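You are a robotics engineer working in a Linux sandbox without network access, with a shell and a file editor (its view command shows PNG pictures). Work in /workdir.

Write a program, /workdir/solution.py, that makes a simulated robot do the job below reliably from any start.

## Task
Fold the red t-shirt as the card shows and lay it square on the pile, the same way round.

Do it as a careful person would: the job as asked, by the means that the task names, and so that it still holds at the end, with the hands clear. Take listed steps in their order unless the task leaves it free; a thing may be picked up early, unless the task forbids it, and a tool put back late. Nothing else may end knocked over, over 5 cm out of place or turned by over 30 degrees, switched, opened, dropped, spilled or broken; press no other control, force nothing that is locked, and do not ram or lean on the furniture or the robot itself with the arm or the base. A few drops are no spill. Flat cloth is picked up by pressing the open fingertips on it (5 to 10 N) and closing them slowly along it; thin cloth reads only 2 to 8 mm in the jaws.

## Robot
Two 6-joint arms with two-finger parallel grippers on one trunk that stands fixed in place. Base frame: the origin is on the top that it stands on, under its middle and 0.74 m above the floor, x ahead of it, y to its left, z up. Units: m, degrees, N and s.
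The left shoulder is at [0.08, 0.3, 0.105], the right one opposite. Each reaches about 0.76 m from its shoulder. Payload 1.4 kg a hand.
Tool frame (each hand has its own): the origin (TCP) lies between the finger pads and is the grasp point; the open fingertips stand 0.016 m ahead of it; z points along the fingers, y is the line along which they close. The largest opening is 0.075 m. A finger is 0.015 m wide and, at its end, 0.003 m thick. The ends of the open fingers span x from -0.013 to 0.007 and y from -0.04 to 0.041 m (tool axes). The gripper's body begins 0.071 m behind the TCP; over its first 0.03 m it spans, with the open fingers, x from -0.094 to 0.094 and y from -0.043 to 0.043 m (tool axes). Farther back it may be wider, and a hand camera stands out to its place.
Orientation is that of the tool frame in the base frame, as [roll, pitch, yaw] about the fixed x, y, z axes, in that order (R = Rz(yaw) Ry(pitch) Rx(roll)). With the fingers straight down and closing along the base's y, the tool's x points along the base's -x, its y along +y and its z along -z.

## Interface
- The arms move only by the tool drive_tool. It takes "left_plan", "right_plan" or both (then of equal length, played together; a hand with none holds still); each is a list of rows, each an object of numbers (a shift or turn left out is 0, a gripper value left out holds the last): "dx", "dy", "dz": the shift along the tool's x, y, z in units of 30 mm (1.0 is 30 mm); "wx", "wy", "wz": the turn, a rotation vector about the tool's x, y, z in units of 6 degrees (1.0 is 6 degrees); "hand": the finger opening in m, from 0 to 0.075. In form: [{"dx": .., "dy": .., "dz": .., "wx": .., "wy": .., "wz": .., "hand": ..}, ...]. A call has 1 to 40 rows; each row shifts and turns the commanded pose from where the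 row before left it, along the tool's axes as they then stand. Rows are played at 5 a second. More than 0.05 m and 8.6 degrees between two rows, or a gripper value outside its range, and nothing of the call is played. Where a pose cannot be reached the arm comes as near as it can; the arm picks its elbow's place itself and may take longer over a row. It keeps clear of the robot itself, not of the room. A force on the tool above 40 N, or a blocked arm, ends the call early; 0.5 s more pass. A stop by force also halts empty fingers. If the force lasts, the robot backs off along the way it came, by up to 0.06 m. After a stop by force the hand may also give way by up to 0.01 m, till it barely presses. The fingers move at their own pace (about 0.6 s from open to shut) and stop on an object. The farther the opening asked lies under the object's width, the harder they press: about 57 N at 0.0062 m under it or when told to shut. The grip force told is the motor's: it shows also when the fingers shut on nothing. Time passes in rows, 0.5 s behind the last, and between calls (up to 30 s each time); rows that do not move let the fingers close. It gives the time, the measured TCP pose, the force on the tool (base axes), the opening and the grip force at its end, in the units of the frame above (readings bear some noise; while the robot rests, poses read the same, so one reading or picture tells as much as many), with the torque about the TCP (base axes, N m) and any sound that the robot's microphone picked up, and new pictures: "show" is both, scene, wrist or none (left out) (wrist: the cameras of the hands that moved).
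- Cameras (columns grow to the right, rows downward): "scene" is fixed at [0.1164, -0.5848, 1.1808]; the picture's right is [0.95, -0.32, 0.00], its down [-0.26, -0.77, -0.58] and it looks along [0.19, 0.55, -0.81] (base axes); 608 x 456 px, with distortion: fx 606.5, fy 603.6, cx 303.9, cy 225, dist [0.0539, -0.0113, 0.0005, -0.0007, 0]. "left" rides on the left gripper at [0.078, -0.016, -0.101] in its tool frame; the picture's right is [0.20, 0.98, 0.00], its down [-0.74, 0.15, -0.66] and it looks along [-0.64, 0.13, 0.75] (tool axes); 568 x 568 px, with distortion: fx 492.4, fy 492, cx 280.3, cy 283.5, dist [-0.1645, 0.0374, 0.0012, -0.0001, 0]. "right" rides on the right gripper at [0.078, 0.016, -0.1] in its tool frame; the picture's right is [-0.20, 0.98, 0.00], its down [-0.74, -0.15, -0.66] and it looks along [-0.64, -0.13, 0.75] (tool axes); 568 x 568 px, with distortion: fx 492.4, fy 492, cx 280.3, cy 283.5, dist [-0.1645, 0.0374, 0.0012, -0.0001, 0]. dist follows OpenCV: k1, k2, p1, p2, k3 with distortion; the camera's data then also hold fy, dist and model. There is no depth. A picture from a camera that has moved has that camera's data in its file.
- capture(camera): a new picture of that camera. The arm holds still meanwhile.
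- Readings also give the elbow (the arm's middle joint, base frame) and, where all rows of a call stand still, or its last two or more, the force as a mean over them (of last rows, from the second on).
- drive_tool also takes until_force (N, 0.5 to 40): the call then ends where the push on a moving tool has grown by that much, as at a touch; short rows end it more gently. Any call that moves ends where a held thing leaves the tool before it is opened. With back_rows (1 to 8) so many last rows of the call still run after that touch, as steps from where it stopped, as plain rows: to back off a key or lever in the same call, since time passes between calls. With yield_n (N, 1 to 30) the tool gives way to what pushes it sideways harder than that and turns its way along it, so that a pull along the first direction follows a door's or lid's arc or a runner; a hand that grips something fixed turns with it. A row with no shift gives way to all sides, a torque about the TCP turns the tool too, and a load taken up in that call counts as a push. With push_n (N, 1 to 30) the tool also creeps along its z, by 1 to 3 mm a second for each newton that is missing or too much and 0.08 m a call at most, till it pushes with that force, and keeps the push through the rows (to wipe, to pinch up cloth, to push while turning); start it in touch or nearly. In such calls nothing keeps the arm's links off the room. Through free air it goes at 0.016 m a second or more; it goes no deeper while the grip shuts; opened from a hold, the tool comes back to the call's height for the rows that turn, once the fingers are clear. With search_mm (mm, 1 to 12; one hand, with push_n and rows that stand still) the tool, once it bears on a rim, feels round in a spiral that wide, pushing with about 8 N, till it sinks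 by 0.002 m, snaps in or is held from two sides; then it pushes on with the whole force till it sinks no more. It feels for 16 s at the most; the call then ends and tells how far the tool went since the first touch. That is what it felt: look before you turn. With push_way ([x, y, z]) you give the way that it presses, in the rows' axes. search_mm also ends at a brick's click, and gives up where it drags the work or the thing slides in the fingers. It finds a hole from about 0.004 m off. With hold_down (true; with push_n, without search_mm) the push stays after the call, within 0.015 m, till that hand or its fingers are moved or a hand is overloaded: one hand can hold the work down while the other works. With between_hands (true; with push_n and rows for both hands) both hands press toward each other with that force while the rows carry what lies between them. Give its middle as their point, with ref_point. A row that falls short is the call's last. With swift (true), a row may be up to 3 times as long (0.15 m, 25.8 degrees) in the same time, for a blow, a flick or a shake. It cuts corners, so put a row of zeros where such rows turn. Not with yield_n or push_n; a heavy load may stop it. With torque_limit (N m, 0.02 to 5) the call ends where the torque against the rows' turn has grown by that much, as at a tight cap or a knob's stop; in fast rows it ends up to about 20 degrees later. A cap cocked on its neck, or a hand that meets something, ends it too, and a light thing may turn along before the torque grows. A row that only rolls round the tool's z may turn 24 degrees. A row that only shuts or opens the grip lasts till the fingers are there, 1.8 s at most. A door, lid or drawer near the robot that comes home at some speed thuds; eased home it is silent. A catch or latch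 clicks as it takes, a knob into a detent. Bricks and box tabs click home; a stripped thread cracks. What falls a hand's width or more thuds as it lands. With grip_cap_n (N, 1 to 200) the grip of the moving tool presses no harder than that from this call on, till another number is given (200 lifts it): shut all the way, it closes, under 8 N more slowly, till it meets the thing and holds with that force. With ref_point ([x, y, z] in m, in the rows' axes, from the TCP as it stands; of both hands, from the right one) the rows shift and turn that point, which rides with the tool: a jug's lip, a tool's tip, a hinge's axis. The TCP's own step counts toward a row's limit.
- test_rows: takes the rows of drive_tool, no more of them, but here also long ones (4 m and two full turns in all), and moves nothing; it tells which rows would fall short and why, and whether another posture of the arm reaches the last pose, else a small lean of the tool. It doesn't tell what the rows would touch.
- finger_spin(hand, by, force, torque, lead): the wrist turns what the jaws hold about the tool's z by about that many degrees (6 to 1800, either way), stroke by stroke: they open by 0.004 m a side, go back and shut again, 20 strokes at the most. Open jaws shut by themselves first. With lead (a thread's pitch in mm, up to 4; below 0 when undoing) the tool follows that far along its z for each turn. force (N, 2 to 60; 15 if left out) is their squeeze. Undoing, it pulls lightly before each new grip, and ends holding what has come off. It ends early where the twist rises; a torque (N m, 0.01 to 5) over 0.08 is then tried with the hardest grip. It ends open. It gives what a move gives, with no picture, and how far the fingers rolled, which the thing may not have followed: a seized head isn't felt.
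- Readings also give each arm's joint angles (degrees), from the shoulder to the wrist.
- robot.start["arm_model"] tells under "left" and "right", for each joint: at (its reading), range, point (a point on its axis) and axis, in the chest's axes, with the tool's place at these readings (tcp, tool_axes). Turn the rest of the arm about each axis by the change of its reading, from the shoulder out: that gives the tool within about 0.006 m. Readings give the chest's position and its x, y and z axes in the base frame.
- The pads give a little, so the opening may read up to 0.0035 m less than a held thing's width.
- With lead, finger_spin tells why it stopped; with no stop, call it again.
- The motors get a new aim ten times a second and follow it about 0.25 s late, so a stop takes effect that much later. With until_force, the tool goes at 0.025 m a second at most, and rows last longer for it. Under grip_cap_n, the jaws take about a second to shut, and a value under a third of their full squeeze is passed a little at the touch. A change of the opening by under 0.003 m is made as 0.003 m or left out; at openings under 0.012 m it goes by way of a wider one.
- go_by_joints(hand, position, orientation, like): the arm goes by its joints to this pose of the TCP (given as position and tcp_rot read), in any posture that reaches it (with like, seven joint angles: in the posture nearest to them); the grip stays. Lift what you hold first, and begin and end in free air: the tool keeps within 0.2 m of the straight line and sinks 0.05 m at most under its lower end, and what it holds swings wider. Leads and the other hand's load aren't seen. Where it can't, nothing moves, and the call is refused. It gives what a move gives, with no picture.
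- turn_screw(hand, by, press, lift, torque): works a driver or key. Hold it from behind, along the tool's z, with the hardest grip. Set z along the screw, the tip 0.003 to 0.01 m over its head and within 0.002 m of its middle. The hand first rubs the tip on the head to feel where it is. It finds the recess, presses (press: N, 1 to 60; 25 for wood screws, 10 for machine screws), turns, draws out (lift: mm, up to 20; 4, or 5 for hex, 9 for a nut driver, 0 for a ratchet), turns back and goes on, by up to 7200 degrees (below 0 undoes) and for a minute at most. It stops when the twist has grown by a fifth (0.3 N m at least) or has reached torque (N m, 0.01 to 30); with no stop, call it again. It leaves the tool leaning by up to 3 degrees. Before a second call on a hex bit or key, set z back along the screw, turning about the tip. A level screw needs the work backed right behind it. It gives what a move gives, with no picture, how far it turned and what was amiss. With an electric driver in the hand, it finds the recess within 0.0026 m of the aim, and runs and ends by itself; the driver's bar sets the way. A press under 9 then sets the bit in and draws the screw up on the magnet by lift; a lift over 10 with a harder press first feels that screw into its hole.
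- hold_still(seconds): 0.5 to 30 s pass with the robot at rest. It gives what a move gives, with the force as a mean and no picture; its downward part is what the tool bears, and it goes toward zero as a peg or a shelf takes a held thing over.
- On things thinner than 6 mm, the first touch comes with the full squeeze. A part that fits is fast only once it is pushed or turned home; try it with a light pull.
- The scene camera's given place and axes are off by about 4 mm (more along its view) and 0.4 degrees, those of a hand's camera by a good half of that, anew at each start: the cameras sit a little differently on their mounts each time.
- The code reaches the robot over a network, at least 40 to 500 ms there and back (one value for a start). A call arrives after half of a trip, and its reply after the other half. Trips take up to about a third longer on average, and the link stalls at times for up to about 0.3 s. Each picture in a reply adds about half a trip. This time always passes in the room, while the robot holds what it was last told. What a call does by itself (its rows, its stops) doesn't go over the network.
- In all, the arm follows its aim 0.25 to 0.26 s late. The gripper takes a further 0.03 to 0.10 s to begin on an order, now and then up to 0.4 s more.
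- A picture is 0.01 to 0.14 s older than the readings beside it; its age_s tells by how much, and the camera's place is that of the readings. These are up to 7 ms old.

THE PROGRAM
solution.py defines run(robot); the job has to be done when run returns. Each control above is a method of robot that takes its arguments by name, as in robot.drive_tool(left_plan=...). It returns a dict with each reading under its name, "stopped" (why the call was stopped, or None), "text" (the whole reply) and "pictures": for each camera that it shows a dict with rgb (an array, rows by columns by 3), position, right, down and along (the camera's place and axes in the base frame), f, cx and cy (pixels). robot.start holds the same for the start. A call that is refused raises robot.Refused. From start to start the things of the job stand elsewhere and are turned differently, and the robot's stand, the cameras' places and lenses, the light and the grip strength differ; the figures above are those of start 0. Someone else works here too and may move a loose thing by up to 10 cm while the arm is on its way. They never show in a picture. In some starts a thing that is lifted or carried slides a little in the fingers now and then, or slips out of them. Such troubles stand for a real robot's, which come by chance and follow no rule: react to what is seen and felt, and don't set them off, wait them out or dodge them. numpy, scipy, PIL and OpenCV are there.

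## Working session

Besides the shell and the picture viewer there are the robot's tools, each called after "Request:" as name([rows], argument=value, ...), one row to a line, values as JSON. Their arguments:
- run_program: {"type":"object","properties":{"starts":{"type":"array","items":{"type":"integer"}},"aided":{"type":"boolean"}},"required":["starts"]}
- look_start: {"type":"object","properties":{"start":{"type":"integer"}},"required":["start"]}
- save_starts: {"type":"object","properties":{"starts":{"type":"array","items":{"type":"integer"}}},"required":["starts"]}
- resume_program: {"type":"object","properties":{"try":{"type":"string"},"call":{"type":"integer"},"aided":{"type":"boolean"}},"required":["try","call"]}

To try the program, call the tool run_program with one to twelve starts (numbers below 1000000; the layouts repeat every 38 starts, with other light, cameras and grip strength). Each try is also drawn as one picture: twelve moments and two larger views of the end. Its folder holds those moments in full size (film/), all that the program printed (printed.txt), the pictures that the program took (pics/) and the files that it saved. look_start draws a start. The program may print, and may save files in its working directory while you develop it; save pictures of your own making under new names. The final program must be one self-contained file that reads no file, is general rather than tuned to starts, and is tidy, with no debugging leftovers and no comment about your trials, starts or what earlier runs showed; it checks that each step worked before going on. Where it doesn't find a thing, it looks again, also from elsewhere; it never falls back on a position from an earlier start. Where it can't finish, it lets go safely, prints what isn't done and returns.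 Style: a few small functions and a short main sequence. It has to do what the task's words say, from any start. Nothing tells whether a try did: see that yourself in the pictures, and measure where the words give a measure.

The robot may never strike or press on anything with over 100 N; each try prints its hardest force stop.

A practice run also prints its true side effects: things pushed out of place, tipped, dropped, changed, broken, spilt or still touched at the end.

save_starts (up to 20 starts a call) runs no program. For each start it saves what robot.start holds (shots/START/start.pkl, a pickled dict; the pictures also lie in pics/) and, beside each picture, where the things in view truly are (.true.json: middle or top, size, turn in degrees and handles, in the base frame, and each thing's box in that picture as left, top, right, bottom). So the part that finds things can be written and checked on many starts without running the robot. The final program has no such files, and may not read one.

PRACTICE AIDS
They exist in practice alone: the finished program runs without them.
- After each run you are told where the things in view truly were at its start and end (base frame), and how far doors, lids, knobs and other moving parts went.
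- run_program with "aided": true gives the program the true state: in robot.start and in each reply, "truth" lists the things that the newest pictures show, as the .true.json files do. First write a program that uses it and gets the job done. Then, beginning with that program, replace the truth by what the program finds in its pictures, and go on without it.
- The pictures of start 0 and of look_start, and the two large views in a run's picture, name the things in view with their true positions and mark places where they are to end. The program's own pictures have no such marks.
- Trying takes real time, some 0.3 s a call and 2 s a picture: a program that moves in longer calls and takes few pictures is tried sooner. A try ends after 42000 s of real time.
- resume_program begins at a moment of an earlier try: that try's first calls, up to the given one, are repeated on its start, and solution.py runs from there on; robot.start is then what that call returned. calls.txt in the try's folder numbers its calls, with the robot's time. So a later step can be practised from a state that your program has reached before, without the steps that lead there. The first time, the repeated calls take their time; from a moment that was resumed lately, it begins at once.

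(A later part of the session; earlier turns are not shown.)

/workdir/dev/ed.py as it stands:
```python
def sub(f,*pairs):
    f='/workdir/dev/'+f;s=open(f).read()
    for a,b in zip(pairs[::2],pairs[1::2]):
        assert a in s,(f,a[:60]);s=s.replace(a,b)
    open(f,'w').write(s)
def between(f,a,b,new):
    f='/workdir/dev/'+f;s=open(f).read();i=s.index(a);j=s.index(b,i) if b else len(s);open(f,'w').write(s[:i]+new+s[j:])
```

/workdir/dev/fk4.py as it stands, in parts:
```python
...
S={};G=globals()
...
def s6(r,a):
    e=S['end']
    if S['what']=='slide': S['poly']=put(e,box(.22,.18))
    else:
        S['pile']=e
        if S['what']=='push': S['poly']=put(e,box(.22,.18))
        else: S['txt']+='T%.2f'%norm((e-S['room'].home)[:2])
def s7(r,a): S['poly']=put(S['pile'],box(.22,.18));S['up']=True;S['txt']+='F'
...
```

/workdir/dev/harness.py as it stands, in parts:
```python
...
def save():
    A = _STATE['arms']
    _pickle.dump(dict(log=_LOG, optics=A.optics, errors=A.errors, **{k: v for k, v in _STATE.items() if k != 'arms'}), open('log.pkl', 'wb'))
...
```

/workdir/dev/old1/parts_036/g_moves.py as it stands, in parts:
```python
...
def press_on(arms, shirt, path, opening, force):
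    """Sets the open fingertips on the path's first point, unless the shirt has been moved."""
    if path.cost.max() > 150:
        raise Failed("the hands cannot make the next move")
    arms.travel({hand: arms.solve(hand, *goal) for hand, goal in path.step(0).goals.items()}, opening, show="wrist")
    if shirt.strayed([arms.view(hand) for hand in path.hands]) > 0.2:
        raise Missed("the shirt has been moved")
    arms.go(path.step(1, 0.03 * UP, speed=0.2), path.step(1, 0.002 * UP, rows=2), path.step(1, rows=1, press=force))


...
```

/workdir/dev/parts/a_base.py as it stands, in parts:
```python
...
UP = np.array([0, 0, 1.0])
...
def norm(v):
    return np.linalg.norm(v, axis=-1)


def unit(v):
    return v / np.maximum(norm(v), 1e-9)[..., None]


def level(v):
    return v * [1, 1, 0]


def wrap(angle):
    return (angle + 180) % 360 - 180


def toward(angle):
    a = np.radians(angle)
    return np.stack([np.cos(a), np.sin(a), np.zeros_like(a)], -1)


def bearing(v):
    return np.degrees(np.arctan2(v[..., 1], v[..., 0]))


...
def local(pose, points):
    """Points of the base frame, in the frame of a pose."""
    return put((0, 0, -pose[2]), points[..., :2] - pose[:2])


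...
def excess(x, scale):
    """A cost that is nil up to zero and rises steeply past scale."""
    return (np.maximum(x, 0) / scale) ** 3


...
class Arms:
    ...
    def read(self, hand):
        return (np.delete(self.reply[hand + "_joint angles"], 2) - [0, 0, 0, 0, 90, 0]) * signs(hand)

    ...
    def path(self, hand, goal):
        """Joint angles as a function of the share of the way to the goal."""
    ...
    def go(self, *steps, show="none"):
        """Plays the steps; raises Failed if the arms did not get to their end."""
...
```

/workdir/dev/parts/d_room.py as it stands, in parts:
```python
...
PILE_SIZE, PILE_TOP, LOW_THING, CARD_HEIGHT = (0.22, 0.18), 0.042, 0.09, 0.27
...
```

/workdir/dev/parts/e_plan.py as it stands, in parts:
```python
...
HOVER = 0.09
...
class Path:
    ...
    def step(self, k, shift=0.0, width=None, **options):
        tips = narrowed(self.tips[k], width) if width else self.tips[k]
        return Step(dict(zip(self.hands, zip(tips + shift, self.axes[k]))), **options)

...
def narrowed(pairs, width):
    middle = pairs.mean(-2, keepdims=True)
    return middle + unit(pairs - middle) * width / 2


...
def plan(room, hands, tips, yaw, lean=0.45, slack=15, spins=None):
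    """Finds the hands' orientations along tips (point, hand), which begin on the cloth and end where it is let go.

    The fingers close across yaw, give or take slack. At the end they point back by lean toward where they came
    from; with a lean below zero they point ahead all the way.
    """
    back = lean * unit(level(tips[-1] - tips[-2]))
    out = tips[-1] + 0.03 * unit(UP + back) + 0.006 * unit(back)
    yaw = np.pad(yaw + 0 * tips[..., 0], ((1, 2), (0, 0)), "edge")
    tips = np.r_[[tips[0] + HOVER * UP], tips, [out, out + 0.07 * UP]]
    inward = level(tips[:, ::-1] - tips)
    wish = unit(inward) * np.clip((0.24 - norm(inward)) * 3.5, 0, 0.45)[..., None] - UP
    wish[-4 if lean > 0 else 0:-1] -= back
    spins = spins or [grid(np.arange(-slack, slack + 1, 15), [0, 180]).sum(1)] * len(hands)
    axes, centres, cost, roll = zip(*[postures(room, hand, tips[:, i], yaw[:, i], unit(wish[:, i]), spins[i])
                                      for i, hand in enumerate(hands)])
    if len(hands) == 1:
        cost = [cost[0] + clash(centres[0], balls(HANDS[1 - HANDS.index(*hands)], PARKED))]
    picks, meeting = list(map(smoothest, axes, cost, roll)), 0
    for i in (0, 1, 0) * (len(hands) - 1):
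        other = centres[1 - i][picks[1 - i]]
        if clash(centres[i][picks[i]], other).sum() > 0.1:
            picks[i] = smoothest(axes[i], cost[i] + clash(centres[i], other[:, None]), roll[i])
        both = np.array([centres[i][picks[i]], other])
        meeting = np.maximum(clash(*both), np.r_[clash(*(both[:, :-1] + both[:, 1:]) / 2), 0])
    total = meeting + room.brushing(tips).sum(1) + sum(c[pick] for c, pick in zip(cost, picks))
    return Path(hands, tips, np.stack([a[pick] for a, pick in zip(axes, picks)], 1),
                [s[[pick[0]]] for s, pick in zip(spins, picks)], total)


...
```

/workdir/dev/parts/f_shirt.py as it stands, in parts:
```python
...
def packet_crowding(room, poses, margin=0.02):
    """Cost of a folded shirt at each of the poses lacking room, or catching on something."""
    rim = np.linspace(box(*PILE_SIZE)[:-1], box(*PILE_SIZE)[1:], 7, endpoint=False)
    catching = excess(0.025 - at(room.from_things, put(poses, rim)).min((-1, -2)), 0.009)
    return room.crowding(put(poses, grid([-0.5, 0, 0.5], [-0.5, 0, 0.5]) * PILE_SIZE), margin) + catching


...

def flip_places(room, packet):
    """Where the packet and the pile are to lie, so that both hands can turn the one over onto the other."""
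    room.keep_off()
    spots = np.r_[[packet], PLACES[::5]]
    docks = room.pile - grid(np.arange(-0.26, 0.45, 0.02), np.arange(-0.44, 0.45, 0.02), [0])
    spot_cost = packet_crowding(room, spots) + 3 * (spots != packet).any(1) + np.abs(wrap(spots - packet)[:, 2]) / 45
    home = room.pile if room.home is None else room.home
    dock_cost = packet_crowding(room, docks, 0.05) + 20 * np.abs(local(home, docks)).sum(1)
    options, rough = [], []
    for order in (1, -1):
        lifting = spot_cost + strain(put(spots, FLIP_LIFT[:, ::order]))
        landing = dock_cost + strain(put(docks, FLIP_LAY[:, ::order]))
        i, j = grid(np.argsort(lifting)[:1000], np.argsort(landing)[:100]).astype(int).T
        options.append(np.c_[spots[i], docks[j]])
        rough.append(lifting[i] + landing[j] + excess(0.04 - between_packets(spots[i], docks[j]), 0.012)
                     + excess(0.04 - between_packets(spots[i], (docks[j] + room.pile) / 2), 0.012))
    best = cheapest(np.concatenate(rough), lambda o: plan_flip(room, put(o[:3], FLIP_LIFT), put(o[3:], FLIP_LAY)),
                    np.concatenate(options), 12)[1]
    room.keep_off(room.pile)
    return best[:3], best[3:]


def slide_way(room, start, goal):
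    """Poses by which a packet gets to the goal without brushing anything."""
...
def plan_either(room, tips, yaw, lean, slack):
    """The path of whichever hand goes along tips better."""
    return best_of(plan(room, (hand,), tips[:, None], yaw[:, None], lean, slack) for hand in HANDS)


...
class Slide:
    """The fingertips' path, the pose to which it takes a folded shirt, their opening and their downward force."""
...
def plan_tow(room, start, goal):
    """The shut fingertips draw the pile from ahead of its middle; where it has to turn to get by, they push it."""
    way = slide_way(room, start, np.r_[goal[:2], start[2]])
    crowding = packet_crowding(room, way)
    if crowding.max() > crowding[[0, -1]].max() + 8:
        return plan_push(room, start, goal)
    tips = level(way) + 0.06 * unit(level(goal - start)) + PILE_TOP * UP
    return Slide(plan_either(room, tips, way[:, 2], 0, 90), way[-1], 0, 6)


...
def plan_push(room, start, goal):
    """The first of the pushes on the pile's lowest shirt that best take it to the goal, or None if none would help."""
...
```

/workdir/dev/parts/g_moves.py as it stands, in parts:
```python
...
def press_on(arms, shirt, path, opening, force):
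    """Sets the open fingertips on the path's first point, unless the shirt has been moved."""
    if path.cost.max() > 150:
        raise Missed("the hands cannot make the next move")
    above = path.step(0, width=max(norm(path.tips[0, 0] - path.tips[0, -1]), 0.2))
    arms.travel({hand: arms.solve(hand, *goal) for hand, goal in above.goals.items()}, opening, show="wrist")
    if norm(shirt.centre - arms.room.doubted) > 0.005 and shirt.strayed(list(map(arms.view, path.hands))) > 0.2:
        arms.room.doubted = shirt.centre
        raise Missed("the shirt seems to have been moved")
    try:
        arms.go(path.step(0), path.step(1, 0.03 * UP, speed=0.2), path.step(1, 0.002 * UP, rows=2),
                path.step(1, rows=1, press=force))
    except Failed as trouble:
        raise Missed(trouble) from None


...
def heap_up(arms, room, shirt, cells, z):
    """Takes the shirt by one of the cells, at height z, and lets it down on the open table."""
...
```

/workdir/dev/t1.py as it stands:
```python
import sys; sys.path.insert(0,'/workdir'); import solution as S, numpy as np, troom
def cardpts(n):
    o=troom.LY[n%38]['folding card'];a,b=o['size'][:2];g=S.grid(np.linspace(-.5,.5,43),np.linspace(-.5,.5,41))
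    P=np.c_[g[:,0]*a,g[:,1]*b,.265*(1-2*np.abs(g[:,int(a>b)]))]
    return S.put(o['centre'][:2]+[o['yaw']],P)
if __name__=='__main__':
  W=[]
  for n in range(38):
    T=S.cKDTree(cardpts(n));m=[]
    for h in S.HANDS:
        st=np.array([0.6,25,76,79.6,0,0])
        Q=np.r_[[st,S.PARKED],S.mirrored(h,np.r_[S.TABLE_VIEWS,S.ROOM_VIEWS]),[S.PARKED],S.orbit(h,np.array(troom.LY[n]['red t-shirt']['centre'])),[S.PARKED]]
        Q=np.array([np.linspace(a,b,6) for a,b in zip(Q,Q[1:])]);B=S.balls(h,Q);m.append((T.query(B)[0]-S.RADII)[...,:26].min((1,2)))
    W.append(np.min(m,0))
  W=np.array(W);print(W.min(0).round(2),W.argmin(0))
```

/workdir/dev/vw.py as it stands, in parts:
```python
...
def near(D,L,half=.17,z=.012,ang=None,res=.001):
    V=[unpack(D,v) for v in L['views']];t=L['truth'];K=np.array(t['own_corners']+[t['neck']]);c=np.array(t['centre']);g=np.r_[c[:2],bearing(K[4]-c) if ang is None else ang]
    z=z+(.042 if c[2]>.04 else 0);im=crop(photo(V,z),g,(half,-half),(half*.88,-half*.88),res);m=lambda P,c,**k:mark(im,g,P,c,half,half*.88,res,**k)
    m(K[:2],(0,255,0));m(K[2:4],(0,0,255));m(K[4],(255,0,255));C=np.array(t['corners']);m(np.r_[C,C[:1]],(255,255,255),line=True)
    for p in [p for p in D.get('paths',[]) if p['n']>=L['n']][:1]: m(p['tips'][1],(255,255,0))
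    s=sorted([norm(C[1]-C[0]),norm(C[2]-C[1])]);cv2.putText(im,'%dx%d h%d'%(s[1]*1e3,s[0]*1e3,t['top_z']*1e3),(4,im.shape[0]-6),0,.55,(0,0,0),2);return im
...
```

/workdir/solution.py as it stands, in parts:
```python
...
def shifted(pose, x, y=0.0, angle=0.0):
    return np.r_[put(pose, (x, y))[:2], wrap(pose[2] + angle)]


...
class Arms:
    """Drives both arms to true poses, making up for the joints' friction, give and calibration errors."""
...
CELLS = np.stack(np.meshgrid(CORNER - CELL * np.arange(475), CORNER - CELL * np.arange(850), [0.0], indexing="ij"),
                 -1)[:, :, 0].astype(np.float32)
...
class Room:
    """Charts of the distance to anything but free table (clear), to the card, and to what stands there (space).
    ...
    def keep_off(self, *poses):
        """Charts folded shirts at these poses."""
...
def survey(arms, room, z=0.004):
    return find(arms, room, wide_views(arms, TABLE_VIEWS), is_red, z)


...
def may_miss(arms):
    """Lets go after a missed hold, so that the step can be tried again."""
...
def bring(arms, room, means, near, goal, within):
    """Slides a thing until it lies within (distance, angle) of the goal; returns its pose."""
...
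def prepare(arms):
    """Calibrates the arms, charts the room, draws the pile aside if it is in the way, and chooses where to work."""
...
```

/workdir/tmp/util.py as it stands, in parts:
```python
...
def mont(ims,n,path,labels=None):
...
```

```bash
cd /workdir/dev; grep -n "def plan_push" -B32 -A28 old1/parts_036/f_shirt.py; grep -n "def push_home" -A22 old1/parts_036/h_job.py; cat ld.py
```

```text
289-    """The path of whichever hand goes along tips better."""
290-    return min((plan(room, (hand,), tips[:, None], yaw[:, None], lean, slack) for hand in HANDS),
291-               key=lambda option: option.cost.sum())
292-
293-
294-def plan_slide(room, start, goal):
295-    """A path of the open fingertips on the middle of the packet, and where that ends up."""
296-    way = slide_way(room, start, goal)
297-    return plan_either(room, level(way), way[:, 2] + 90, 0, 90), goal
298-
299-
300-def plan_tow(room, start, goal):
301-    """A path of the shut fingertips on the pile, ahead of its middle so that it trails straight."""
302-    way = slide_way(room, start, np.r_[goal[:2], start[2]])
303-    tips = level(way) + 0.06 * unit(level(goal - start)) + PILE_TOP * UP
304-    return plan_either(room, tips, way[:, 2], 0, 90), way[-1]
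305-
306-
307-def pushes(room, start, goal):
308-    """Yields cost, path and end of each push, square on the pile's lowest shirt, that brings it nearer the goal."""
309-    for face, depth in zip((0, 90, 180, 270), np.tile(PILE_SIZE, 2) / 2):
310-        ahead, aside, _ = local(start + (0, 0, face), goal)
311-        for length in {min(ahead, 0.22), min(ahead, 0.11)} if ahead > 0.008 else ():
312-            change = np.clip([aside, wrap(goal[2] - start[2])], *np.outer([-length, length], [0.2, 90]))
313-            end = np.r_[put(start + (0, 0, face), (length, change[0]))[:2], start[2] + change[1]]
314-            way = np.linspace(start, end, 5)
315-            tips = put(way + (0, 0, face), (-depth - 0.01, 0, 0.011))
316-            tips[0] -= 0.03 * toward(start[2] + face)
317-            path = plan_either(room, tips, way[:, 2] + face, -0.8, 0)
318-            yield 3 + path.cost.sum() + packet_crowding(room, way).sum(), path, end
319-
320-
321:def plan_push(room, start, goal):
322-    """Path and end of the first of the pushes that best take the pile to the goal; no path if none would help."""
323-    def amiss(pose):
324-        return excess(norm((goal - pose)[:2]) - 0.012, 0.008) + excess(abs(wrap(goal[2] - pose[2])) - 12, 4)
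325-
326-    best, ways = (amiss(start), (None, start)), [(0, start, None)]
327-    for _ in range(5):
328-        ways = [(so_far + cost, end, first or (path, end)) for so_far, pose, first in ways if so_far + 3 < best[0]
329-                for cost, path, end in pushes(room, pose, goal)]
330-        ways = sorted(ways, key=lambda way: way[0] + 100 * norm((goal - way[1])[:2]))[:4]
331-        best = min([best] + [(cost + amiss(end), first) for cost, end, first in ways], key=lambda option: option[0])
332-    return best[1]
191:def push_home(arms, room, near):
192-    room.keep_off()
193-    pose = bring(arms, room, PUSH_STACK, near, room.home, (0.015, 12))
194-    if norm(local(room.home, pose)) > 0.045 or abs(wrap(pose[2] - room.home[2])) > 28:
195-        raise Failed("the pile is not back in its place")
196-
197-
198-def take_off_pile(arms, room):
199-    """Lays the shirt on the table, if any of it lies on the pile."""
200-    for _ in range(4):
201-        room.keep_off(room.pile)
202-        shirt = find(arms, room, close_views(arms, room, vec(*room.pile[:2], PILE_TOP), 3), is_red, PILE_TOP)
203-        depth = np.minimum(shirt.depth, -beyond(room.pile, PILE_SIZE, CELLS))
204-        if depth.max() < 0.015:
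205-            return
206-        grip, spot = CELLS[depth >= min(depth.max(), 0.05)], room.open_spot()
207-        grip = level(grip[norm(grip - spot).argmin()])
208-        tips = np.array([grip, grip, (grip + spot) / 2, spot, spot]) + np.outer([PILE_TOP, 0.2, 0.33, 0.3, 0.04], UP)
209-        path = plan_either(room, tips, np.full(5, room.pile[2]), 0, 90)
210-        with may_miss(arms):
211-            pinch(arms, shirt, path, 0.045)
212-            carry(arms, path, 2, -2, 0.15)
213-            let_go(arms, path, 0.04)
import sys,pickle,time,glob; sys.path.insert(0,'/workdir/dev')
exec(''.join(open(f).read() for f in sorted(glob.glob('/workdir/dev/parts/*.py'))))
from util import mont
import troom
def load(run):
    D=pickle.load(open(f'/workdir/runs/{run}/log.pkl','rb'))
    if 'optics' not in D: D['optics']={h:optics([{'rgb':cv2.imdecode(l['pics'][h]['rgb'],-1)} for l in D['log'][:42] if h in l['pics']][:17]) for h in HANDS}
    return D
def unpack(D,v):
    v={**v,'rgb':cv2.imdecode(v['rgb'],-1)}
    if 'hand' in v: v['eye'],v['axes']=camera_pose(v,D['errors'][v['hand']]);v.update(D['optics'][v['hand']])
    return v
def tours(D,name,k=1): return [unpack(D,v) for l in D['log'] if l['names'][0]=='tour' and name in l['names'][k:] for c,v in l['pics'].items() if c in HANDS]
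def oldview(v): return {**v,'eye':np.array(v['position']),'axes':np.array([v['right'],v['down'],v['along']]).T,'unhidden':v['free']}
def photo(views,z=0.004,power=4):
    t=w=0
    for v in views:
        d=np.minimum(cv2.distanceTransform(np.pad(v['unhidden'].astype(np.uint8),1),cv2.DIST_L2,3)[1:-1,1:-1],150)/150
        k=from_above(v,d,z)[...,None]**power;t=t+from_above(v,v['rgb'],z)*k;w=w+k
    return (t/(w+1e-9)).astype(np.uint8)
def paint(im,polys=(),dots=(),crop=(0.66,0.02,0.5,-0.34),scale=1.25,masks=()):
    im=cv2.resize(im,None,fx=scale,fy=scale,interpolation=cv2.INTER_AREA if scale<1 else cv2.INTER_LINEAR);f=lambda P:((CORNER-np.asarray(P)[...,1::-1])/CELL*scale+(scale-1)/2).round().astype(np.int32)
    cols=[(255,255,0),(0,255,255),(0,255,0),(255,0,255),(255,255,255)]
    for m,c in zip(masks,cols[::-1]): cv2.polylines(im,cv2.findContours(cv2.resize(m.astype(np.uint8),im.shape[1::-1],interpolation=0),cv2.RETR_LIST,cv2.CHAIN_APPROX_NONE)[0],True,c)
    for k,P in enumerate(polys): cv2.polylines(im,[np.ascontiguousarray(f(P))],False,cols[k%5])
    for p in dots: cv2.circle(im,tuple(map(int,f(p))),2,(0,0,255),-1)
    (c0,r0),(c1,r1)=f(np.array([[crop[0],crop[2]],[crop[1],crop[3]]]));return im[max(r0,0):r1,max(c0,0):c1]
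```

```bash
cd /workdir/dev; cat > t60.py <<'E'
# records the docks of the dry run
import sys;A=sys.argv[1:];sys.argv=sys.argv[:1]
src=open('fk4.py').read()
exec(src.split('ims=[];lab=[]')[0])
def push_home(arms,room,near):
    pickle.dump((near,room.home),open('/workdir/tmp/dock%d.pkl'%S['n'],'wb'));print(near.round(2),room.home.round(2),local(room.home,near).round(2))
sys.argv=['x']+A
exec('ims=[];lab=[]'+src.split('ims=[];lab=[]')[1].split('mont(')[0])
E
export OMP_NUM_THREADS=1 OPENBLAS_NUM_THREADS=1; (python t60.py 3 5 16 > /tmp/a.txt & python t60.py 2 13 20 >/tmp/b.txt; wait); grep == /tmp/a.txt /tmp/b.txt | cut -c1-100
```

```text
/tmp/a.txt:== 3 [4.100e-01 1.000e-01 1.193e+02] [  0.57   0.44 119.22] [-0.22  0.31  0.  ]
/tmp/a.txt:== 5 [  0.38   0.18 126.01] [  0.46   0.38 126.01] [-0.12  0.18  0.  ]
/tmp/a.txt:== 16 [  0.47   0.18 134.69] [  0.45   0.42 134.82] [-0.18  0.15  0.  ]
/tmp/b.txt:== 2 [  0.38   0.14 105.2 ] [  0.6    0.4  105.04] [-0.19  0.28  0.  ]
/tmp/b.txt:== 13 [  0.41   0.12 118.85] [  0.59   0.4  118.76] [-0.16  0.29  0.  ]
/tmp/b.txt:== 20 [  0.4    0.24 162.04] [  0.56   0.54 162.04] [0.06 0.33 0.  ]
```

```bash
cd /workdir/dev; ls ../runs | tail -14 | tr '\n' ' '; cat t47.py; for s in $(ls ../runs | grep ^036_ | sed 's/.*start//'); do echo "-- $s $((s%38))"; python t47.py 36 $s 2>&1 | cut -c1-110 | head -12; done; cat x_pile.py
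```

```text
035_start151 036_start152 036_start153 036_start156 036_start157 036_start158 036_start163 036_start165 036_start171 036_start172 036_start180 036_start182 036_start186 928_start96 # pile history
from vw import *
no=int(sys.argv[1])
for s in map(int,sys.argv[2:]):
    D=load(f'{no:03d}_start{s}');log=D['log'];print('==',s)
    def at_(n):
        o={}
        for l in log:
            if l['n']>=n:
                for t in l['truth'] or []:
                    for c in ('blue','yellow'):
                        if c in t.get('name',''): o.setdefault(c,np.r_[t['centre'][:2],t['yaw']])
                if len(o)==2: return o
    for p in D['paths']:
        l=[l for l in log if l['n']==p['n']+1]
        if not l or 'bring' not in l[0]['names'] or p['tips'][1,0,2]<.005: continue
        e=next((l['n'] for l in log if l['n']>p['n']+2 and l['names'][0]=='park'),None);o=e and at_(e);a=at_(p['n']+1)
        if o: print(' #%d'%p['n'],p['hands'][0][0],'tow ' if p['tips'][1,0,2]>.03 else 'push',(p['tips'][1,0,:2]*1e3).round().astype(int),(p['tips'][-3,0,:2]*1e3).round().astype(int),'blue',(o['blue']*[1e3,1e3,1]).round().astype(int),'y-b',((o['yellow']-o['blue'])*[1e3,1e3,1]).round().astype(int))
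-- 152 0
== 152
 #49 l tow  [505 376] [544 456] blue [526 405  51] y-b [-7 11 -3]
 #264 l tow  [499 347] [419 128] blue [446 189  51] y-b [-7 11 -2]
 #308 l push [347  89] [432 202] blue [514 265  46] y-b [-3 11 -2]
 #320 l push [612 159] [564 239] blue [468 323  51] y-b [ 3 -3 -3]
-- 153 1
== 153
 #47 l tow  [542 356] [522 434] blue [539 388  29] y-b [ 3 11 -3]
 #227 l tow  [512 333] [371  54] blue [399 115  31] y-b [ 3 14 -2]
 #277 r push [293  41] [403 131] blue [498 171  24] y-b [-5  8 -1]
 #289 l push [558  28] [542 165] blue [478 278  24] y-b [-1 -5  1]
 #303 l push [365 231] [468 254] blue [559 302  25] y-b [-5 -5  0]
-- 156 4
== 156
-- 157 5
== 157
 #47 l tow  [435 441] [415 501] blue [447 434  37] y-b [ 5 17 -3]
-- 158 6
== 158
 #47 l tow  [486 289] [506 471] blue [498 394  28] y-b [ 2 10 -3]
 #218 l tow  [479 350] [359  70] blue [374 122  30] y-b [ 3 12 -3]
 #280 r push [276  71] [403 159] blue [488 186  24] y-b [-14   5   0]
 #294 l push [561  56] [535 123] blue [469 229  24] y-b [-13   0   1]
-- 163 11
== 163
 #211 r tow  [ 207 -490] [266 -50] blue [ 214 -426 -121] y-b [ -8 -64   2]
 #243 r tow  [ 231 -362] [264 -50] blue [ 213 -427 -120] y-b [ -7 -65   1]
 #275 r tow  [ 230 -364] [264 -50] blue [ 212 -429 -120] y-b [ -7 -65   2]
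 #307 r tow  [ 230 -367] [264 -50] blue [ 211 -431 -119] y-b [ -6 -64   1]
 #339 r tow  [ 227 -370] [265 -50] blue [ 210 -433 -119] y-b [ -5 -64   2]
 #389 r tow  [ 227 -374] [265 -50] blue [ 209 -435 -118] y-b [ -5 -64   1]
 #443 r tow  [ 225 -376] [265 -50] blue [ 208 -437 -118] y-b [ -4 -64   2]
 #497 r tow  [ 224 -378] [265 -50] blue [ 207 -439 -117] y-b [ -3 -64   1]
 #551 r tow  [ 224 -380] [265 -50] blue [ 206 -441 -117] y-b [ -3 -64   1]
-- 165 13
== 165
-- 171 19
== 171
 #49 l tow  [501 392] [522 491] blue [520 431  67] y-b [-8 10 -3]
-- 172 20
== 172
-- 180 28
== 180
 #49 l tow  [436 315] [576 455] blue [535 414  66] y-b [-9  9 -3]
 #272 l tow  [502 360] [362 140] blue [398 199  67] y-b [-8 10 -3]
-- 182 30
== 182
 #49 l tow  [525 371] [565 471] blue [552 413  45] y-b [-1 13 -3]
-- 186 34
== 186
 #186 r tow  [ 177 -451] [317 -91] blue [ 304 -156  -52] y-b [11 -4 -3]
 #252 r push [420 -75] [ 323 -179] blue [ 236 -235  -55] y-b [ 5 -4  0]
 #270 r push [ 163 -136] [ 218 -267] blue [ 303 -337  -66] y-b [ 6 -4  0]
 #288 r push [ 437 -284] [ 308 -344] blue [ 230 -403  -59] y-b [3 3 1]
 #306 r push [ 355 -334] [ 242 -419] blue [ 223 -436  -73] y-b [5 8 2]
 #322 r push [ 360 -404] [ 258 -435] blue [ 212 -458  -82] y-b [10 17  3]
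 #339 r push [ 349 -458] [ 272 -467] blue [ 197 -478  -93] y-b [13 11  4]
 #357 r push [ 191 -366] [ 184 -409] blue [ 173 -523 -105] y-b [12  1  4]
 #373 r push [ 303 -577] [ 265 -563] blue [ 155 -521 -102] y-b [11  2  3]
 #385 r push [  -6 -501] [  31 -510] blue [ 163 -524 -103] y-b [11  2  4]
def _t(arms,name):
    for t in arms.reply['truth']:
        if name in t['name']: return np.r_[np.round(np.array(t['centre'])*1e3).astype(int),int(t['yaw'])].tolist()
def run(robot):
    s=start_no();arms=Arms(robot);b=[t for t in robot.start['truth'] if 'blue' in t['name']][0]
    print('start',_t(arms,'blue'),_t(arms,'yellow'))
    h='left';c=vec(*b['centre'][:2],.042);F={0:5,14:3,30:10,36:7}[s]
    def at_(p,a,**k): return Step({h:(p,tool(a))},**k)
    try:
        arms.park();a=bearing(c-BASE[h])+30
        arms.go(Step({h:arms.solve(h,c+.09*UP,tool(a))},.075))
        arms.go(at_(c+.02*UP,a,speed=.2),at_(c+.002*UP,a,rows=2),at_(c,a,rows=1,press=F))
        for d,da in((vec(-.04,-.02),0),(vec(-.04,-.02),-60),(vec(0,0),-90),(vec(0,0),0)):
            arms.go(at_(c+d,a+da,speed=.08,spin=40,press=F),show='scene');print(d,da,np.round(arms.pose(h)[0]*1e3),np.round(arms.reply['left_contact_force']),_t(arms,'blue'),_t(arms,'yellow'))
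        arms.go(at_(c+.09*UP,a));arms.park()
    except Exception: _tb.print_exc(limit=-3, file=_sys.stdout)
```

```bash
cd /workdir/dev; cat > /tmp/e.py <<'E'
from ed import *
sub('parts/f_shirt.py','''def flip_places(room, packet):''','''def off_arc(starts, goal):
    """Rough cost of sliding the pile from the starts to the goal, which one push along a slight arc does best."""
    far, swing = norm(level(goal - starts)), wrap(goal - starts)[:, 2]
    slant = np.abs(wrap(4 * (bearing(goal - starts) - goal[2] + 0.8 * swing))) / 4
    return 25 * far + (swing / (3 + 50 * far)) ** 2 + excess(far * np.sin(np.radians(slant)), 0.04)


def flip_places(room, packet):''',
'''np.arange(-0.44, 0.45, 0.02), [0])''','''np.arange(-0.44, 0.45, 0.02), np.arange(-30, 31, 10))''',
'''    dock_cost = packet_crowding(room, docks, 0.05) + 20 * np.abs(local(home, docks)).sum(1)
''','''    dock_cost = packet_crowding(room, docks, 0.05) + off_arc(docks, home) + 0.3 * off_arc(docks, room.pile)
''',
'''    """The shut fingertips draw the pile from ahead of its middle; where it has to turn to get by, they push it."""
    way = slide_way(room, start, np.r_[goal[:2], start[2]])
    crowding = packet_crowding(room, way)
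    if crowding.max() > crowding[[0, -1]].max() + 8:
        return plan_push(room, start, goal)
    tips = level(way) + 0.06 * unit(level(goal - start)) + PILE_TOP * UP
    return Slide(plan_either(room, tips, way[:, 2], 0, 90), way[-1], 0, 6)
''','''    """The shut fingertips draw the pile, which swings in behind them; where the way is narrow, they push it."""
    way = slide_way(room, start, goal)
    crowding = packet_crowding(room, way)
    if crowding.max() > crowding[[0, -1]].max() + 8:
        return plan_push(room, start, goal)
    trailing = 1 - np.exp(-np.linspace(0, norm(level(goal - start)), len(way)) / 0.15)
    swing = np.clip(wrap(goal[2] - start[2]) / trailing[-1], -50, 50)
    way[:, 2] = start[2] + swing * trailing
    tips = level(way) + 0.06 * toward(bearing(goal - start) + swing * (trailing - 1)) + PILE_TOP * UP
    return Slide(plan_either(room, tips, way[:, 2], 0, 90), way[-1], 0, 6)
''')
E
python /tmp/e.py; sed -i "s/else: S\['txt'\]+='T%.2f'%norm((e-S\['room'\].home)\[:2\])/else: S['txt']+='T%.2f,%d'%(norm((e-S['room'].home)[:2]),wrap(e-S['room'].home)[2])/" fk4.py
cat > all4.sh <<'E'
export OMP_NUM_THREADS=1 OPENBLAS_NUM_THREADS=1
(K=2 python3 fk4.py ${1:-0 1 2 3 5 7 8 13 14 15 16 17 18 22 23 24 27 29 30 32 36 37} > /tmp/a.txt 2>&1 &  python3 fk4.py ${2:-4 9 20 33 28 6 31 10 25 12 19 21 11f 26f 34f} > /tmp/b.txt 2>&1; wait); cat /tmp/a.txt /tmp/b.txt | sed 's/The shirt is folded and lies on the pile.//; s/t [0-9]* calls [0-9]* cpu [0-9]* |//; s/aside //; s/Not done.*//' | tr '\n' ' ' | sed 's/==/\n/g' | tr -s ' \t' ' ' | cut -c1-220
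E
timeout 570 bash all4.sh "3 5 16 2 0 13" "21 20 4 11f 26f 34f"
```

```text
 3 Letting go: the pile is not back in its place Letting go: the shirt would not come off the pile 11 11 L0.41 9 8 1 11 0 2T0.38,0 59F p 2 p 2 61 61 61 61 end 52 33 | ROOMl8:press -6 | ROOMl8:pinch -6 
 5 2T0.04,0 13 16 L0.41 9 10 1 41 0 0T0.22,0 87F p 2 end 25 23 | ROOMl9:press -16 | ROOMl9:pinch -16 
 16 Letting go: the pile is not back in its place Letting go: the shirt would not come off the pile 10 11 L0.41 9 8 1 11 0 1T0.24,0 57F p 1 61 61 61 61 end 95 26 
 2 Letting go: the pile is not back in its place Letting go: the shirt would not come off the pile 7 9 L0.41 19 19 1 26 0 1T0.34,0 65F p 1 p 1 p 0 62 62 62 62 end 50 27 | SELFl5:pressH -7 | ROOMl8:press -6 | ROOMl8:pinch
 0 3T0.09,0 8 12 L0.41 19 19 1 22 0 0T0.15,0 57F p 3 end 2 0 | SELFl6:pressH -6 
 13 8 11 L0.41 11 10 1 13 0 1T0.33,0 63F p 2 p 2 end 33 13 
 21 3T0.06,0 7 11 L0.41 6 4 1 12 0 0T0.30,0 56F p 1 p 1 end 1 0 
 20 16 21 L0.41 4 4 1 23 0 1T0.34,0 65F p 3 p 1 end 5 3 
 4 83 17 L0.41 161 210 1 85 0 0T0.21,0 60F p 3 p 8 p 2 end 18 -8 | SELFr2:let_g -4 | SELFr3:carry6 -7 | SELFr3:let_g -10 
 11f 13 15 L0.41 5 9 17 0 p p 5T0.24,26 0T0.45,26 0T0.47,25 54F p 0 p 8 p 3 end 6 0 
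 26f 11 8 L0.41 4 1 11 0 0T0.44,0 53F p 4 p 3 end 5 0 
 34f 10 10 L0.41 7 2 14 0 0T0.39,0 52F p 6 p 2 p 3 p 4 end 5 8 Traceback (most recent call last):
  File "/tmp/e.py", line 1, in <module>
    from ed import *
ModuleNotFoundError: No module named 'ed'
```

```bash
cd /workdir/dev; cat >> /tmp/e.py <<'E'
sub('parts/e_plan.py','''    tips = np.r_[[tips[0] + HOVER * UP], tips, [out, out + 0.07 * UP]]
''','''    above = narrowed(tips[0], max(norm(tips[0, 0] - tips[0, -1]), 0.19)) + HOVER * UP
    tips = np.r_[[above], tips, [out, out + 0.07 * UP]]
''')
sub('parts/g_moves.py','''    above = path.step(0, width=max(norm(path.tips[0, 0] - path.tips[0, -1]), 0.2))
''','','in above.goals.items()','in path.step(0).goals.items()',
'''        arms.go(path.step(0), path.step(1, 0.03 * UP, speed=0.2), path.step(1, 0.002 * UP, rows=2),
                path.step(1, rows=1, press=force))''','''        arms.go(path.step(1, 0.03 * UP, speed=0.2), path.step(1, 0.002 * UP, rows=2), path.step(1, rows=1, press=force))''')
E
PYTHONPATH=. python /tmp/e.py && timeout 570 bash all4.sh "3 5 16 2 0 13" "21 20 4 11f 26f 34f"
```

```text
 3 10 11 L0.41 9 8 1 11 0 0T0.28,30 56F p 1 p 0 end 0 0 
 5 2T0.04,0 13 16 L0.41 9 10 1 35 0 0T0.18,20 58F p 2 end 10 0 
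 16 10 11 L0.41 5 4 1 13 0 0T0.19,20 58F p 2 end 13 0 
 2 7 9 L0.41 7 7 1 12 0 1T0.34,30 64F p 2 p 3 end 6 4 | ROOMl8:press -6 | ROOMl8:pinch -6 
 0 3T0.09,0 8 12 L0.41 6 4 1 12 0 0T0.13,0 56F p 2 end 9 0 
 13 8 11 L0.41 6 5 1 16 0 0T0.30,20 55F p 2 p 1 end 4 0 
 21 3T0.06,0 7 11 L0.41 4 3 1 12 0 0T0.30,10 56F p 3 p 2 end 0 0 
 20 16 21 L0.41 4 4 1 23 0 2T0.36,-10 59F p 2 p 0 end 3 -1 
 4 84 17 L0.41 13 16 1 39 0 0T0.23,-20 55F p 3 end 5 -7 
 11f 13 11 L0.41 5 3 21 0 p p 5T0.21,23 0T0.45,20 62F p 2 p 1 p 2 p 4 end 1 0 
 26f 11 8 L0.41 4 1 17 0 0T0.44,0 53F p 4 p 3 end 5 0 | ARMS4:press -5 | ARMS4:pinch -5 
 34f 10 10 L0.41 7 2 13 0 0T0.45,30 56F p 5 p 3 end 4 7 
```

```bash
cd /workdir/dev; cat > x_pile.py <<'E'
def run(robot):
    _STATE['scene'] = ('slide',)
    try:
        arms = Arms(robot); room = prepare(arms)
        side = min(room.strips, key=lambda s: room.strips[s][0])
        spot, dock = flip_places(room, shifted(room.strips[side][1], -0.11))
        shirt = survey(arms, room)
        Room.open_spot = lambda s: level(spot) + 0.04 * unit(level(spot - dock))
        with may_miss(arms):
            heap_up(arms, room, shirt, CELLS[shirt.depth > shirt.depth.max() - 0.005], 0)
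        room.keep_off(spot)
        p = bring(arms, room, find_pile, plan_tow, room.pile, dock, (0.035, 180)); print('dock', dock.round(3), p.round(3))
        room.keep_off()
        p = bring(arms, room, find_pile, plan_push, p, room.home, (0.015, 12)); print('home', room.home.round(3), p.round(3))
    except Exception: _tb.print_exc(limit=-3, file=_sys.stdout)
    finally: save()
E
cat parts/*.py harness.py x_log.py x_pile.py > ../solution.py; python -c "import ast;ast.parse(open('/workdir/solution.py').read())"
```

```text
(no output)
```

Request:
run_program(starts=[193,195,206,192,210,201,216,224,194], aided=true)

```text
start 193: the program ran to its end; ended at 263 s after 115 calls; force stops 0; side effects: none; picture: runs/037_start193/film.png
truly, at the start (base frame, m): red t-shirt middle [0.344, 0.15, 0.028], its own corners (two of the hem, then the upper outer ends) [[0.389, 0.102, 0.002], [0.409, 0.192, 0.002], [0.397, 0.231, 0.001], [0.34, 0.057, 0.001]], the middle of its top edge [0.269, 0.219, 0.002], 21% lying open; folded blue t-shirt middle [0.57, 0.436, 0.031], turned 29.0 degrees; folded yellow t-shirt middle [0.573, 0.448, 0.01], turned 26.0 degrees; folding card middle [0.28, 0.578, 0.133], turned 37.0 degrees
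truly, at the end (base frame, m): red t-shirt middle [0.24, -0.084, 0.026], its own corners (two of the hem, then the upper outer ends) [[0.284, -0.06, 0.003], [0.217, -0.032, 0.013], [0.252, -0.016, 0.001], [0.34, -0.088, 0.001]], the middle of its top edge [0.192, -0.148, 0.002], 19% lying open; folding card middle [0.28, 0.578, 0.133], turned 37.0 degrees; folded yellow t-shirt middle [0.589, 0.411, 0.01], turned 34.0 degrees; folded blue t-shirt middle [0.601, 0.403, 0.031], turned 34.0 degrees
dock [  0.388   0.179 150.046] [  0.392   0.189 155.516]
home [  0.565   0.445 120.23 ] [  0.595   0.412 125.962]

start 195: the program ran to its end; ended at 254 s after 124 calls; force stops 1, the hardest at 40 N; side effects: none; picture: runs/037_start195/film.png
truly, at the start (base frame, m): red t-shirt middle [0.248, 0.111, 0.028], its own corners (two of the hem, then the upper outer ends) [[0.281, 0.054, 0.002], [0.321, 0.137, 0.002], [0.318, 0.177, 0.001], [0.222, 0.021, 0.001]], the middle of its top edge [0.191, 0.196, 0.002], 20% lying open; folded blue t-shirt middle [0.465, 0.383, 0.031], turned 36.0 degrees; folded yellow t-shirt middle [0.469, 0.4, 0.01], turned 33.0 degrees; folding card middle [0.281, 0.651, 0.133], turned 37.0 degrees
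truly, at the end (base frame, m): red t-shirt middle [0.246, 0.003, 0.026], its own corners (two of the hem, then the upper outer ends) [[0.305, -0.013, 0.002], [0.273, 0.052, 0.012], [0.202, 0.069, 0.017], [0.281, -0.061, 0.001]], the middle of its top edge [0.167, 0.047, 0.002], 17% lying open; folded blue t-shirt middle [0.488, 0.364, 0.031], turned 33.0 degrees; folded yellow t-shirt middle [0.479, 0.371, 0.01], turned 33.0 degrees; folding card middle [0.281, 0.651, 0.133], turned 37.0 degrees
#83 ['press_on', 'bring'] stopped in row 5 (left hand): the force on the tool passed its limit at 40 N (the readings are from after the stop); the commanded pose is now the mea
Looking again: stopped in row 5 (left hand): the force on the tool passed its limit at 40 N (the readings are from after the stop); the commanded pose is now the measured one
dock [  0.376   0.235 146.173] [  0.373   0.244 146.881]
home [  0.455   0.385 126.962] [  0.477   0.368 123.951]

start 206: the program ran to its end; ended at 215 s after 98 calls; force stops 0; side effects: none; picture: runs/037_start206/film.png
truly, at the start (base frame, m): red t-shirt middle [0.309, 0.195, 0.028], its own corners (two of the hem, then the upper outer ends) [[0.361, 0.155, 0.002], [0.366, 0.247, 0.002], [0.347, 0.284, 0.001], [0.321, 0.102, 0.001]], the middle of its top edge [0.223, 0.25, 0.002], 21% lying open; folded blue t-shirt middle [0.448, 0.417, 0.031], turned 45.0 degrees; folded yellow t-shirt middle [0.446, 0.431, 0.01], turned 42.0 degrees; folding card middle [0.297, 0.652, 0.133], turned 40.0 degrees
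truly, at the end (base frame, m): red t-shirt middle [0.276, -0.054, 0.025], its own corners (two of the hem, then the upper outer ends) [[0.302, -0.035, 0.006], [0.266, 0.008, 0.004], [0.237, 0.022, 0.001], [0.381, 0.013, 0.001]], the middle of its top edge [0.203, -0.049, 0.001], 20% lying open; folded blue t-shirt middle [0.482, 0.385, 0.031], turned 43.0 degrees; folded yellow t-shirt middle [0.469, 0.391, 0.01], turned 43.0 degrees; folding card middle [0.297, 0.652, 0.133], turned 40.0 degrees
dock [  0.383   0.239 155.458] [  0.381   0.246 156.652]
home [  0.443   0.42  135.851] [  0.478   0.389 133.833]

start 192: the program ran to its end; ended at 279 s after 129 calls; force stops 0; side effects: none; picture: runs/037_start192/film.png
truly, at the start (base frame, m): red t-shirt middle [0.321, 0.199, 0.028], its own corners (two of the hem, then the upper outer ends) [[0.36, 0.146, 0.002], [0.39, 0.233, 0.002], [0.382, 0.273, 0.001], [0.306, 0.106, 0.001]], the middle of its top edge [0.254, 0.276, 0.002], 20% lying open; folded blue t-shirt middle [0.6, 0.401, 0.031], turned 15.0 degrees; folded yellow t-shirt middle [0.603, 0.409, 0.01], turned 13.0 degrees; folding card middle [0.292, 0.614, 0.133], turned 45.0 degrees
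truly, at the end (base frame, m): red t-shirt middle [0.229, -0.073, 0.025], its own corners (two of the hem, then the upper outer ends) [[0.251, -0.032, 0.001], [0.22, -0.007, 0.001], [0.193, -0.014, 0.001], [0.32, -0.051, 0.001]], the middle of its top edge [0.159, -0.072, 0.001], 20% lying open; folding card middle [0.292, 0.614, 0.133], turned 45.0 degrees; folded yellow t-shirt middle [0.611, 0.366, 0.01], turned 23.0 degrees; folded blue t-shirt middle [0.623, 0.36, 0.031], turned 24.0 degrees
dock [  0.388   0.182 136.483] [  0.388   0.191 137.362]
home [  0.605   0.406 106.479] [  0.628   0.365 115.053]

start 210: the program ran to its end; ended at 286 s after 121 calls; force stops 0; side effects: none; picture: runs/037_start210/film.png
truly, at the start (base frame, m): red t-shirt middle [0.283, 0.213, 0.028], its own corners (two of the hem, then the upper outer ends) [[0.323, 0.161, 0.002], [0.353, 0.248, 0.002], [0.345, 0.288, 0.001], [0.269, 0.121, 0.001]], the middle of its top edge [0.216, 0.29, 0.002], 20% lying open; folded blue t-shirt middle [0.558, 0.541, 0.031], turned 72.0 degrees; folded yellow t-shirt middle [0.553, 0.554, 0.01], turned 70.0 degrees; folding card middle [0.28, 0.715, 0.133], turned 49.0 degrees
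truly, at the end (base frame, m): red t-shirt middle [0.251, -0.018, 0.025], its own corners (two of the hem, then the upper outer ends) [[0.291, -0.039, 0.011], [0.314, 0.022, 0.001], [0.202, 0.044, 0.001], [0.296, -0.084, 0.001]], the middle of its top edge [0.201, -0.013, 0.001], 19% lying open; folded yellow t-shirt middle [0.518, 0.55, 0.01], turned 72.0 degrees; folding card middle [0.28, 0.715, 0.133], turned 49.0 degrees; folded blue t-shirt middle [0.532, 0.554, 0.031], turned 74.0 degrees
dock [  0.391   0.225 153.642] [  0.39    0.226 155.244]
home [  0.552   0.545 163.668] [  0.526   0.558 164.998]

start 201: the program ran to its end; ended at 697 s after 341 calls; force stops 0; side effects: none; picture: runs/037_start201/film.png
truly, at the start (base frame, m): red t-shirt middle [0.224, -0.164, 0.028], its own corners (two of the hem, then the upper outer ends) [[0.159, -0.154, 0.002], [0.198, -0.237, 0.002], [0.232, -0.26, 0.001], [0.17, -0.088, 0.001]], the middle of its top edge [0.325, -0.172, 0.002], 20% lying open; wash basket middle [0.545, 0.37, 0.043], turned -88.0 degrees; folding card middle [0.471, -0.475, 0.133], turned -93.0 degrees; folded blue t-shirt middle [0.189, -0.544, 0.031], turned -115.0 degrees; folded yellow t-shirt middle [0.193, -0.55, 0.01], turned -118.0 degrees
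truly, at the end (base frame, m): red t-shirt middle [0.22, 0.196, 0.031], its own corners (two of the hem, then the upper outer ends) [[0.203, 0.172, 0.011], [0.272, 0.162, 0.01], [0.282, 0.176, 0.001], [0.145, 0.118, 0.006]], the middle of its top edge [0.239, 0.213, 0.002], 17% lying open; folded blue t-shirt middle [0.236, -0.271, 0.031], turned -98.0 degrees; folded yellow t-shirt middle [0.242, -0.343, 0.01], turned -100.0 degrees; folding card middle [0.471, -0.475, 0.133], turned -93.0 degrees; wash basket middle [0.545, 0.37, 0.043], turned -88.0 degrees
Traceback (most recent call last):
  File "solution.py", line 1925, in run
    p = bring(arms, room, find_pile, plan_tow, room.pile, dock, (0.035, 180)); print('dock', dock.round(3), p.round(3))
  File "solution.py", line 1715, in bring
    raise Failed("a folded shirt would not slide into place")
<run_path>.Failed: a folded shirt would not slide into place

start 216: the program ran to its end; ended at 331 s after 119 calls; force stops 0; side effects: none; picture: runs/037_start216/film.png
truly, at the start (base frame, m): red t-shirt middle [0.231, -0.242, 0.028], its own corners (two of the hem, then the upper outer ends) [[0.166, -0.233, 0.002], [0.206, -0.315, 0.002], [0.239, -0.338, 0.001], [0.176, -0.166, 0.001]], the middle of its top edge [0.332, -0.25, 0.002], 21% lying open; wash basket middle [0.545, 0.32, 0.043], turned -88.0 degrees; folding card middle [0.56, -0.577, 0.133], turned -87.0 degrees; folded blue t-shirt middle [0.202, -0.588, 0.031], turned -109.0 degrees; folded yellow t-shirt middle [0.208, -0.596, 0.01], turned -112.0 degrees
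truly, at the end (base frame, m): red t-shirt middle [0.229, 0.103, 0.028], its own corners (two of the hem, then the upper outer ends) [[0.204, 0.087, 0.001], [0.256, 0.078, 0.026], [0.305, 0.058, 0.001], [0.131, 0.063, 0.001]], the middle of its top edge [0.315, 0.128, 0.007], 18% lying open; folded yellow t-shirt middle [0.207, -0.561, 0.01], turned -114.0 degrees; folded blue t-shirt middle [0.188, -0.579, 0.031], turned -121.0 degrees; wash basket middle [0.545, 0.32, 0.043], turned -88.0 degrees; folding card middle [0.56, -0.577, 0.133], turned -87.0 degrees
dock [  0.321  -0.166 -18.341] [  0.311  -0.18  -30.062]
home [  0.201  -0.586 -18.344] [  0.187  -0.577 -29.628]

start 224: the program ran to its end; ended at 280 s after 121 calls; force stops 0; side effects: none; picture: runs/037_start224/film.png
truly, at the start (base frame, m): red t-shirt middle [0.214, -0.082, 0.028], its own corners (two of the hem, then the upper outer ends) [[0.158, -0.047, 0.002], [0.161, -0.139, 0.002], [0.182, -0.174, 0.001], [0.195, 0.009, 0.001]], the middle of its top edge [0.304, -0.131, 0.002], 21% lying open; folding card middle [0.529, -0.455, 0.133], turned -98.0 degrees; wash basket middle [0.545, 0.42, 0.043], turned -88.0 degrees; folded blue t-shirt middle [0.165, -0.505, 0.031], turned -55.0 degrees; folded yellow t-shirt middle [0.176, -0.508, 0.01], turned -58.0 degrees
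truly, at the end (base frame, m): red t-shirt middle [0.207, 0.169, 0.029], its own corners (two of the hem, then the upper outer ends) [[0.136, 0.132, 0.001], [0.131, 0.111, 0.002], [0.183, 0.135, 0.001], [0.176, 0.207, 0.001]], the middle of its top edge [0.249, 0.117, 0.002], 17% lying open; folded blue t-shirt middle [0.162, -0.517, 0.031], turned -36.0 degrees; folded yellow t-shirt middle [0.173, -0.506, 0.01], turned -33.0 degrees; folding card middle [0.529, -0.455, 0.133], turned -98.0 degrees; wash basket middle [0.545, 0.42, 0.043], turned -88.0 degrees
dock [ 0.356 -0.106 65.184] [ 0.352 -0.116 63.91 ]
home [ 0.156 -0.506 35.736] [ 0.154 -0.518 55.579]

start 194: the program ran to its end; ended at 211 s after 100 calls; force stops 0; side effects: none; picture: runs/037_start194/film.png
truly, at the start (base frame, m): red t-shirt middle [0.333, 0.266, 0.028], its own corners (two of the hem, then the upper outer ends) [[0.343, 0.202, 0.002], [0.41, 0.264, 0.002], [0.422, 0.304, 0.001], [0.277, 0.192, 0.001]], the middle of its top edge [0.309, 0.366, 0.002], 20% lying open; folded blue t-shirt middle [0.547, 0.376, 0.031], turned 79.0 degrees; folded yellow t-shirt middle [0.542, 0.387, 0.01], turned 76.0 degrees; folding card middle [0.296, 0.616, 0.133], turned 51.0 degrees
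truly, at the end (base frame, m): red t-shirt middle [0.256, -0.016, 0.024], its own corners (two of the hem, then the upper outer ends) [[0.318, -0.024, 0.007], [0.339, 0.031, 0.001], [0.316, 0.007, 0.001], [0.327, -0.027, 0.001]], the middle of its top edge [0.151, 0.013, 0.002], 21% lying open; folding card middle [0.296, 0.616, 0.133], turned 51.0 degrees; folded yellow t-shirt middle [0.506, 0.361, 0.01], turned 66.0 degrees; folded blue t-shirt middle [0.528, 0.376, 0.031], turned 68.0 degrees
dock [  0.422   0.214 149.633] [  0.423   0.215 151.961]
home [  0.538   0.375 169.313] [  0.52    0.376 159.263]
```

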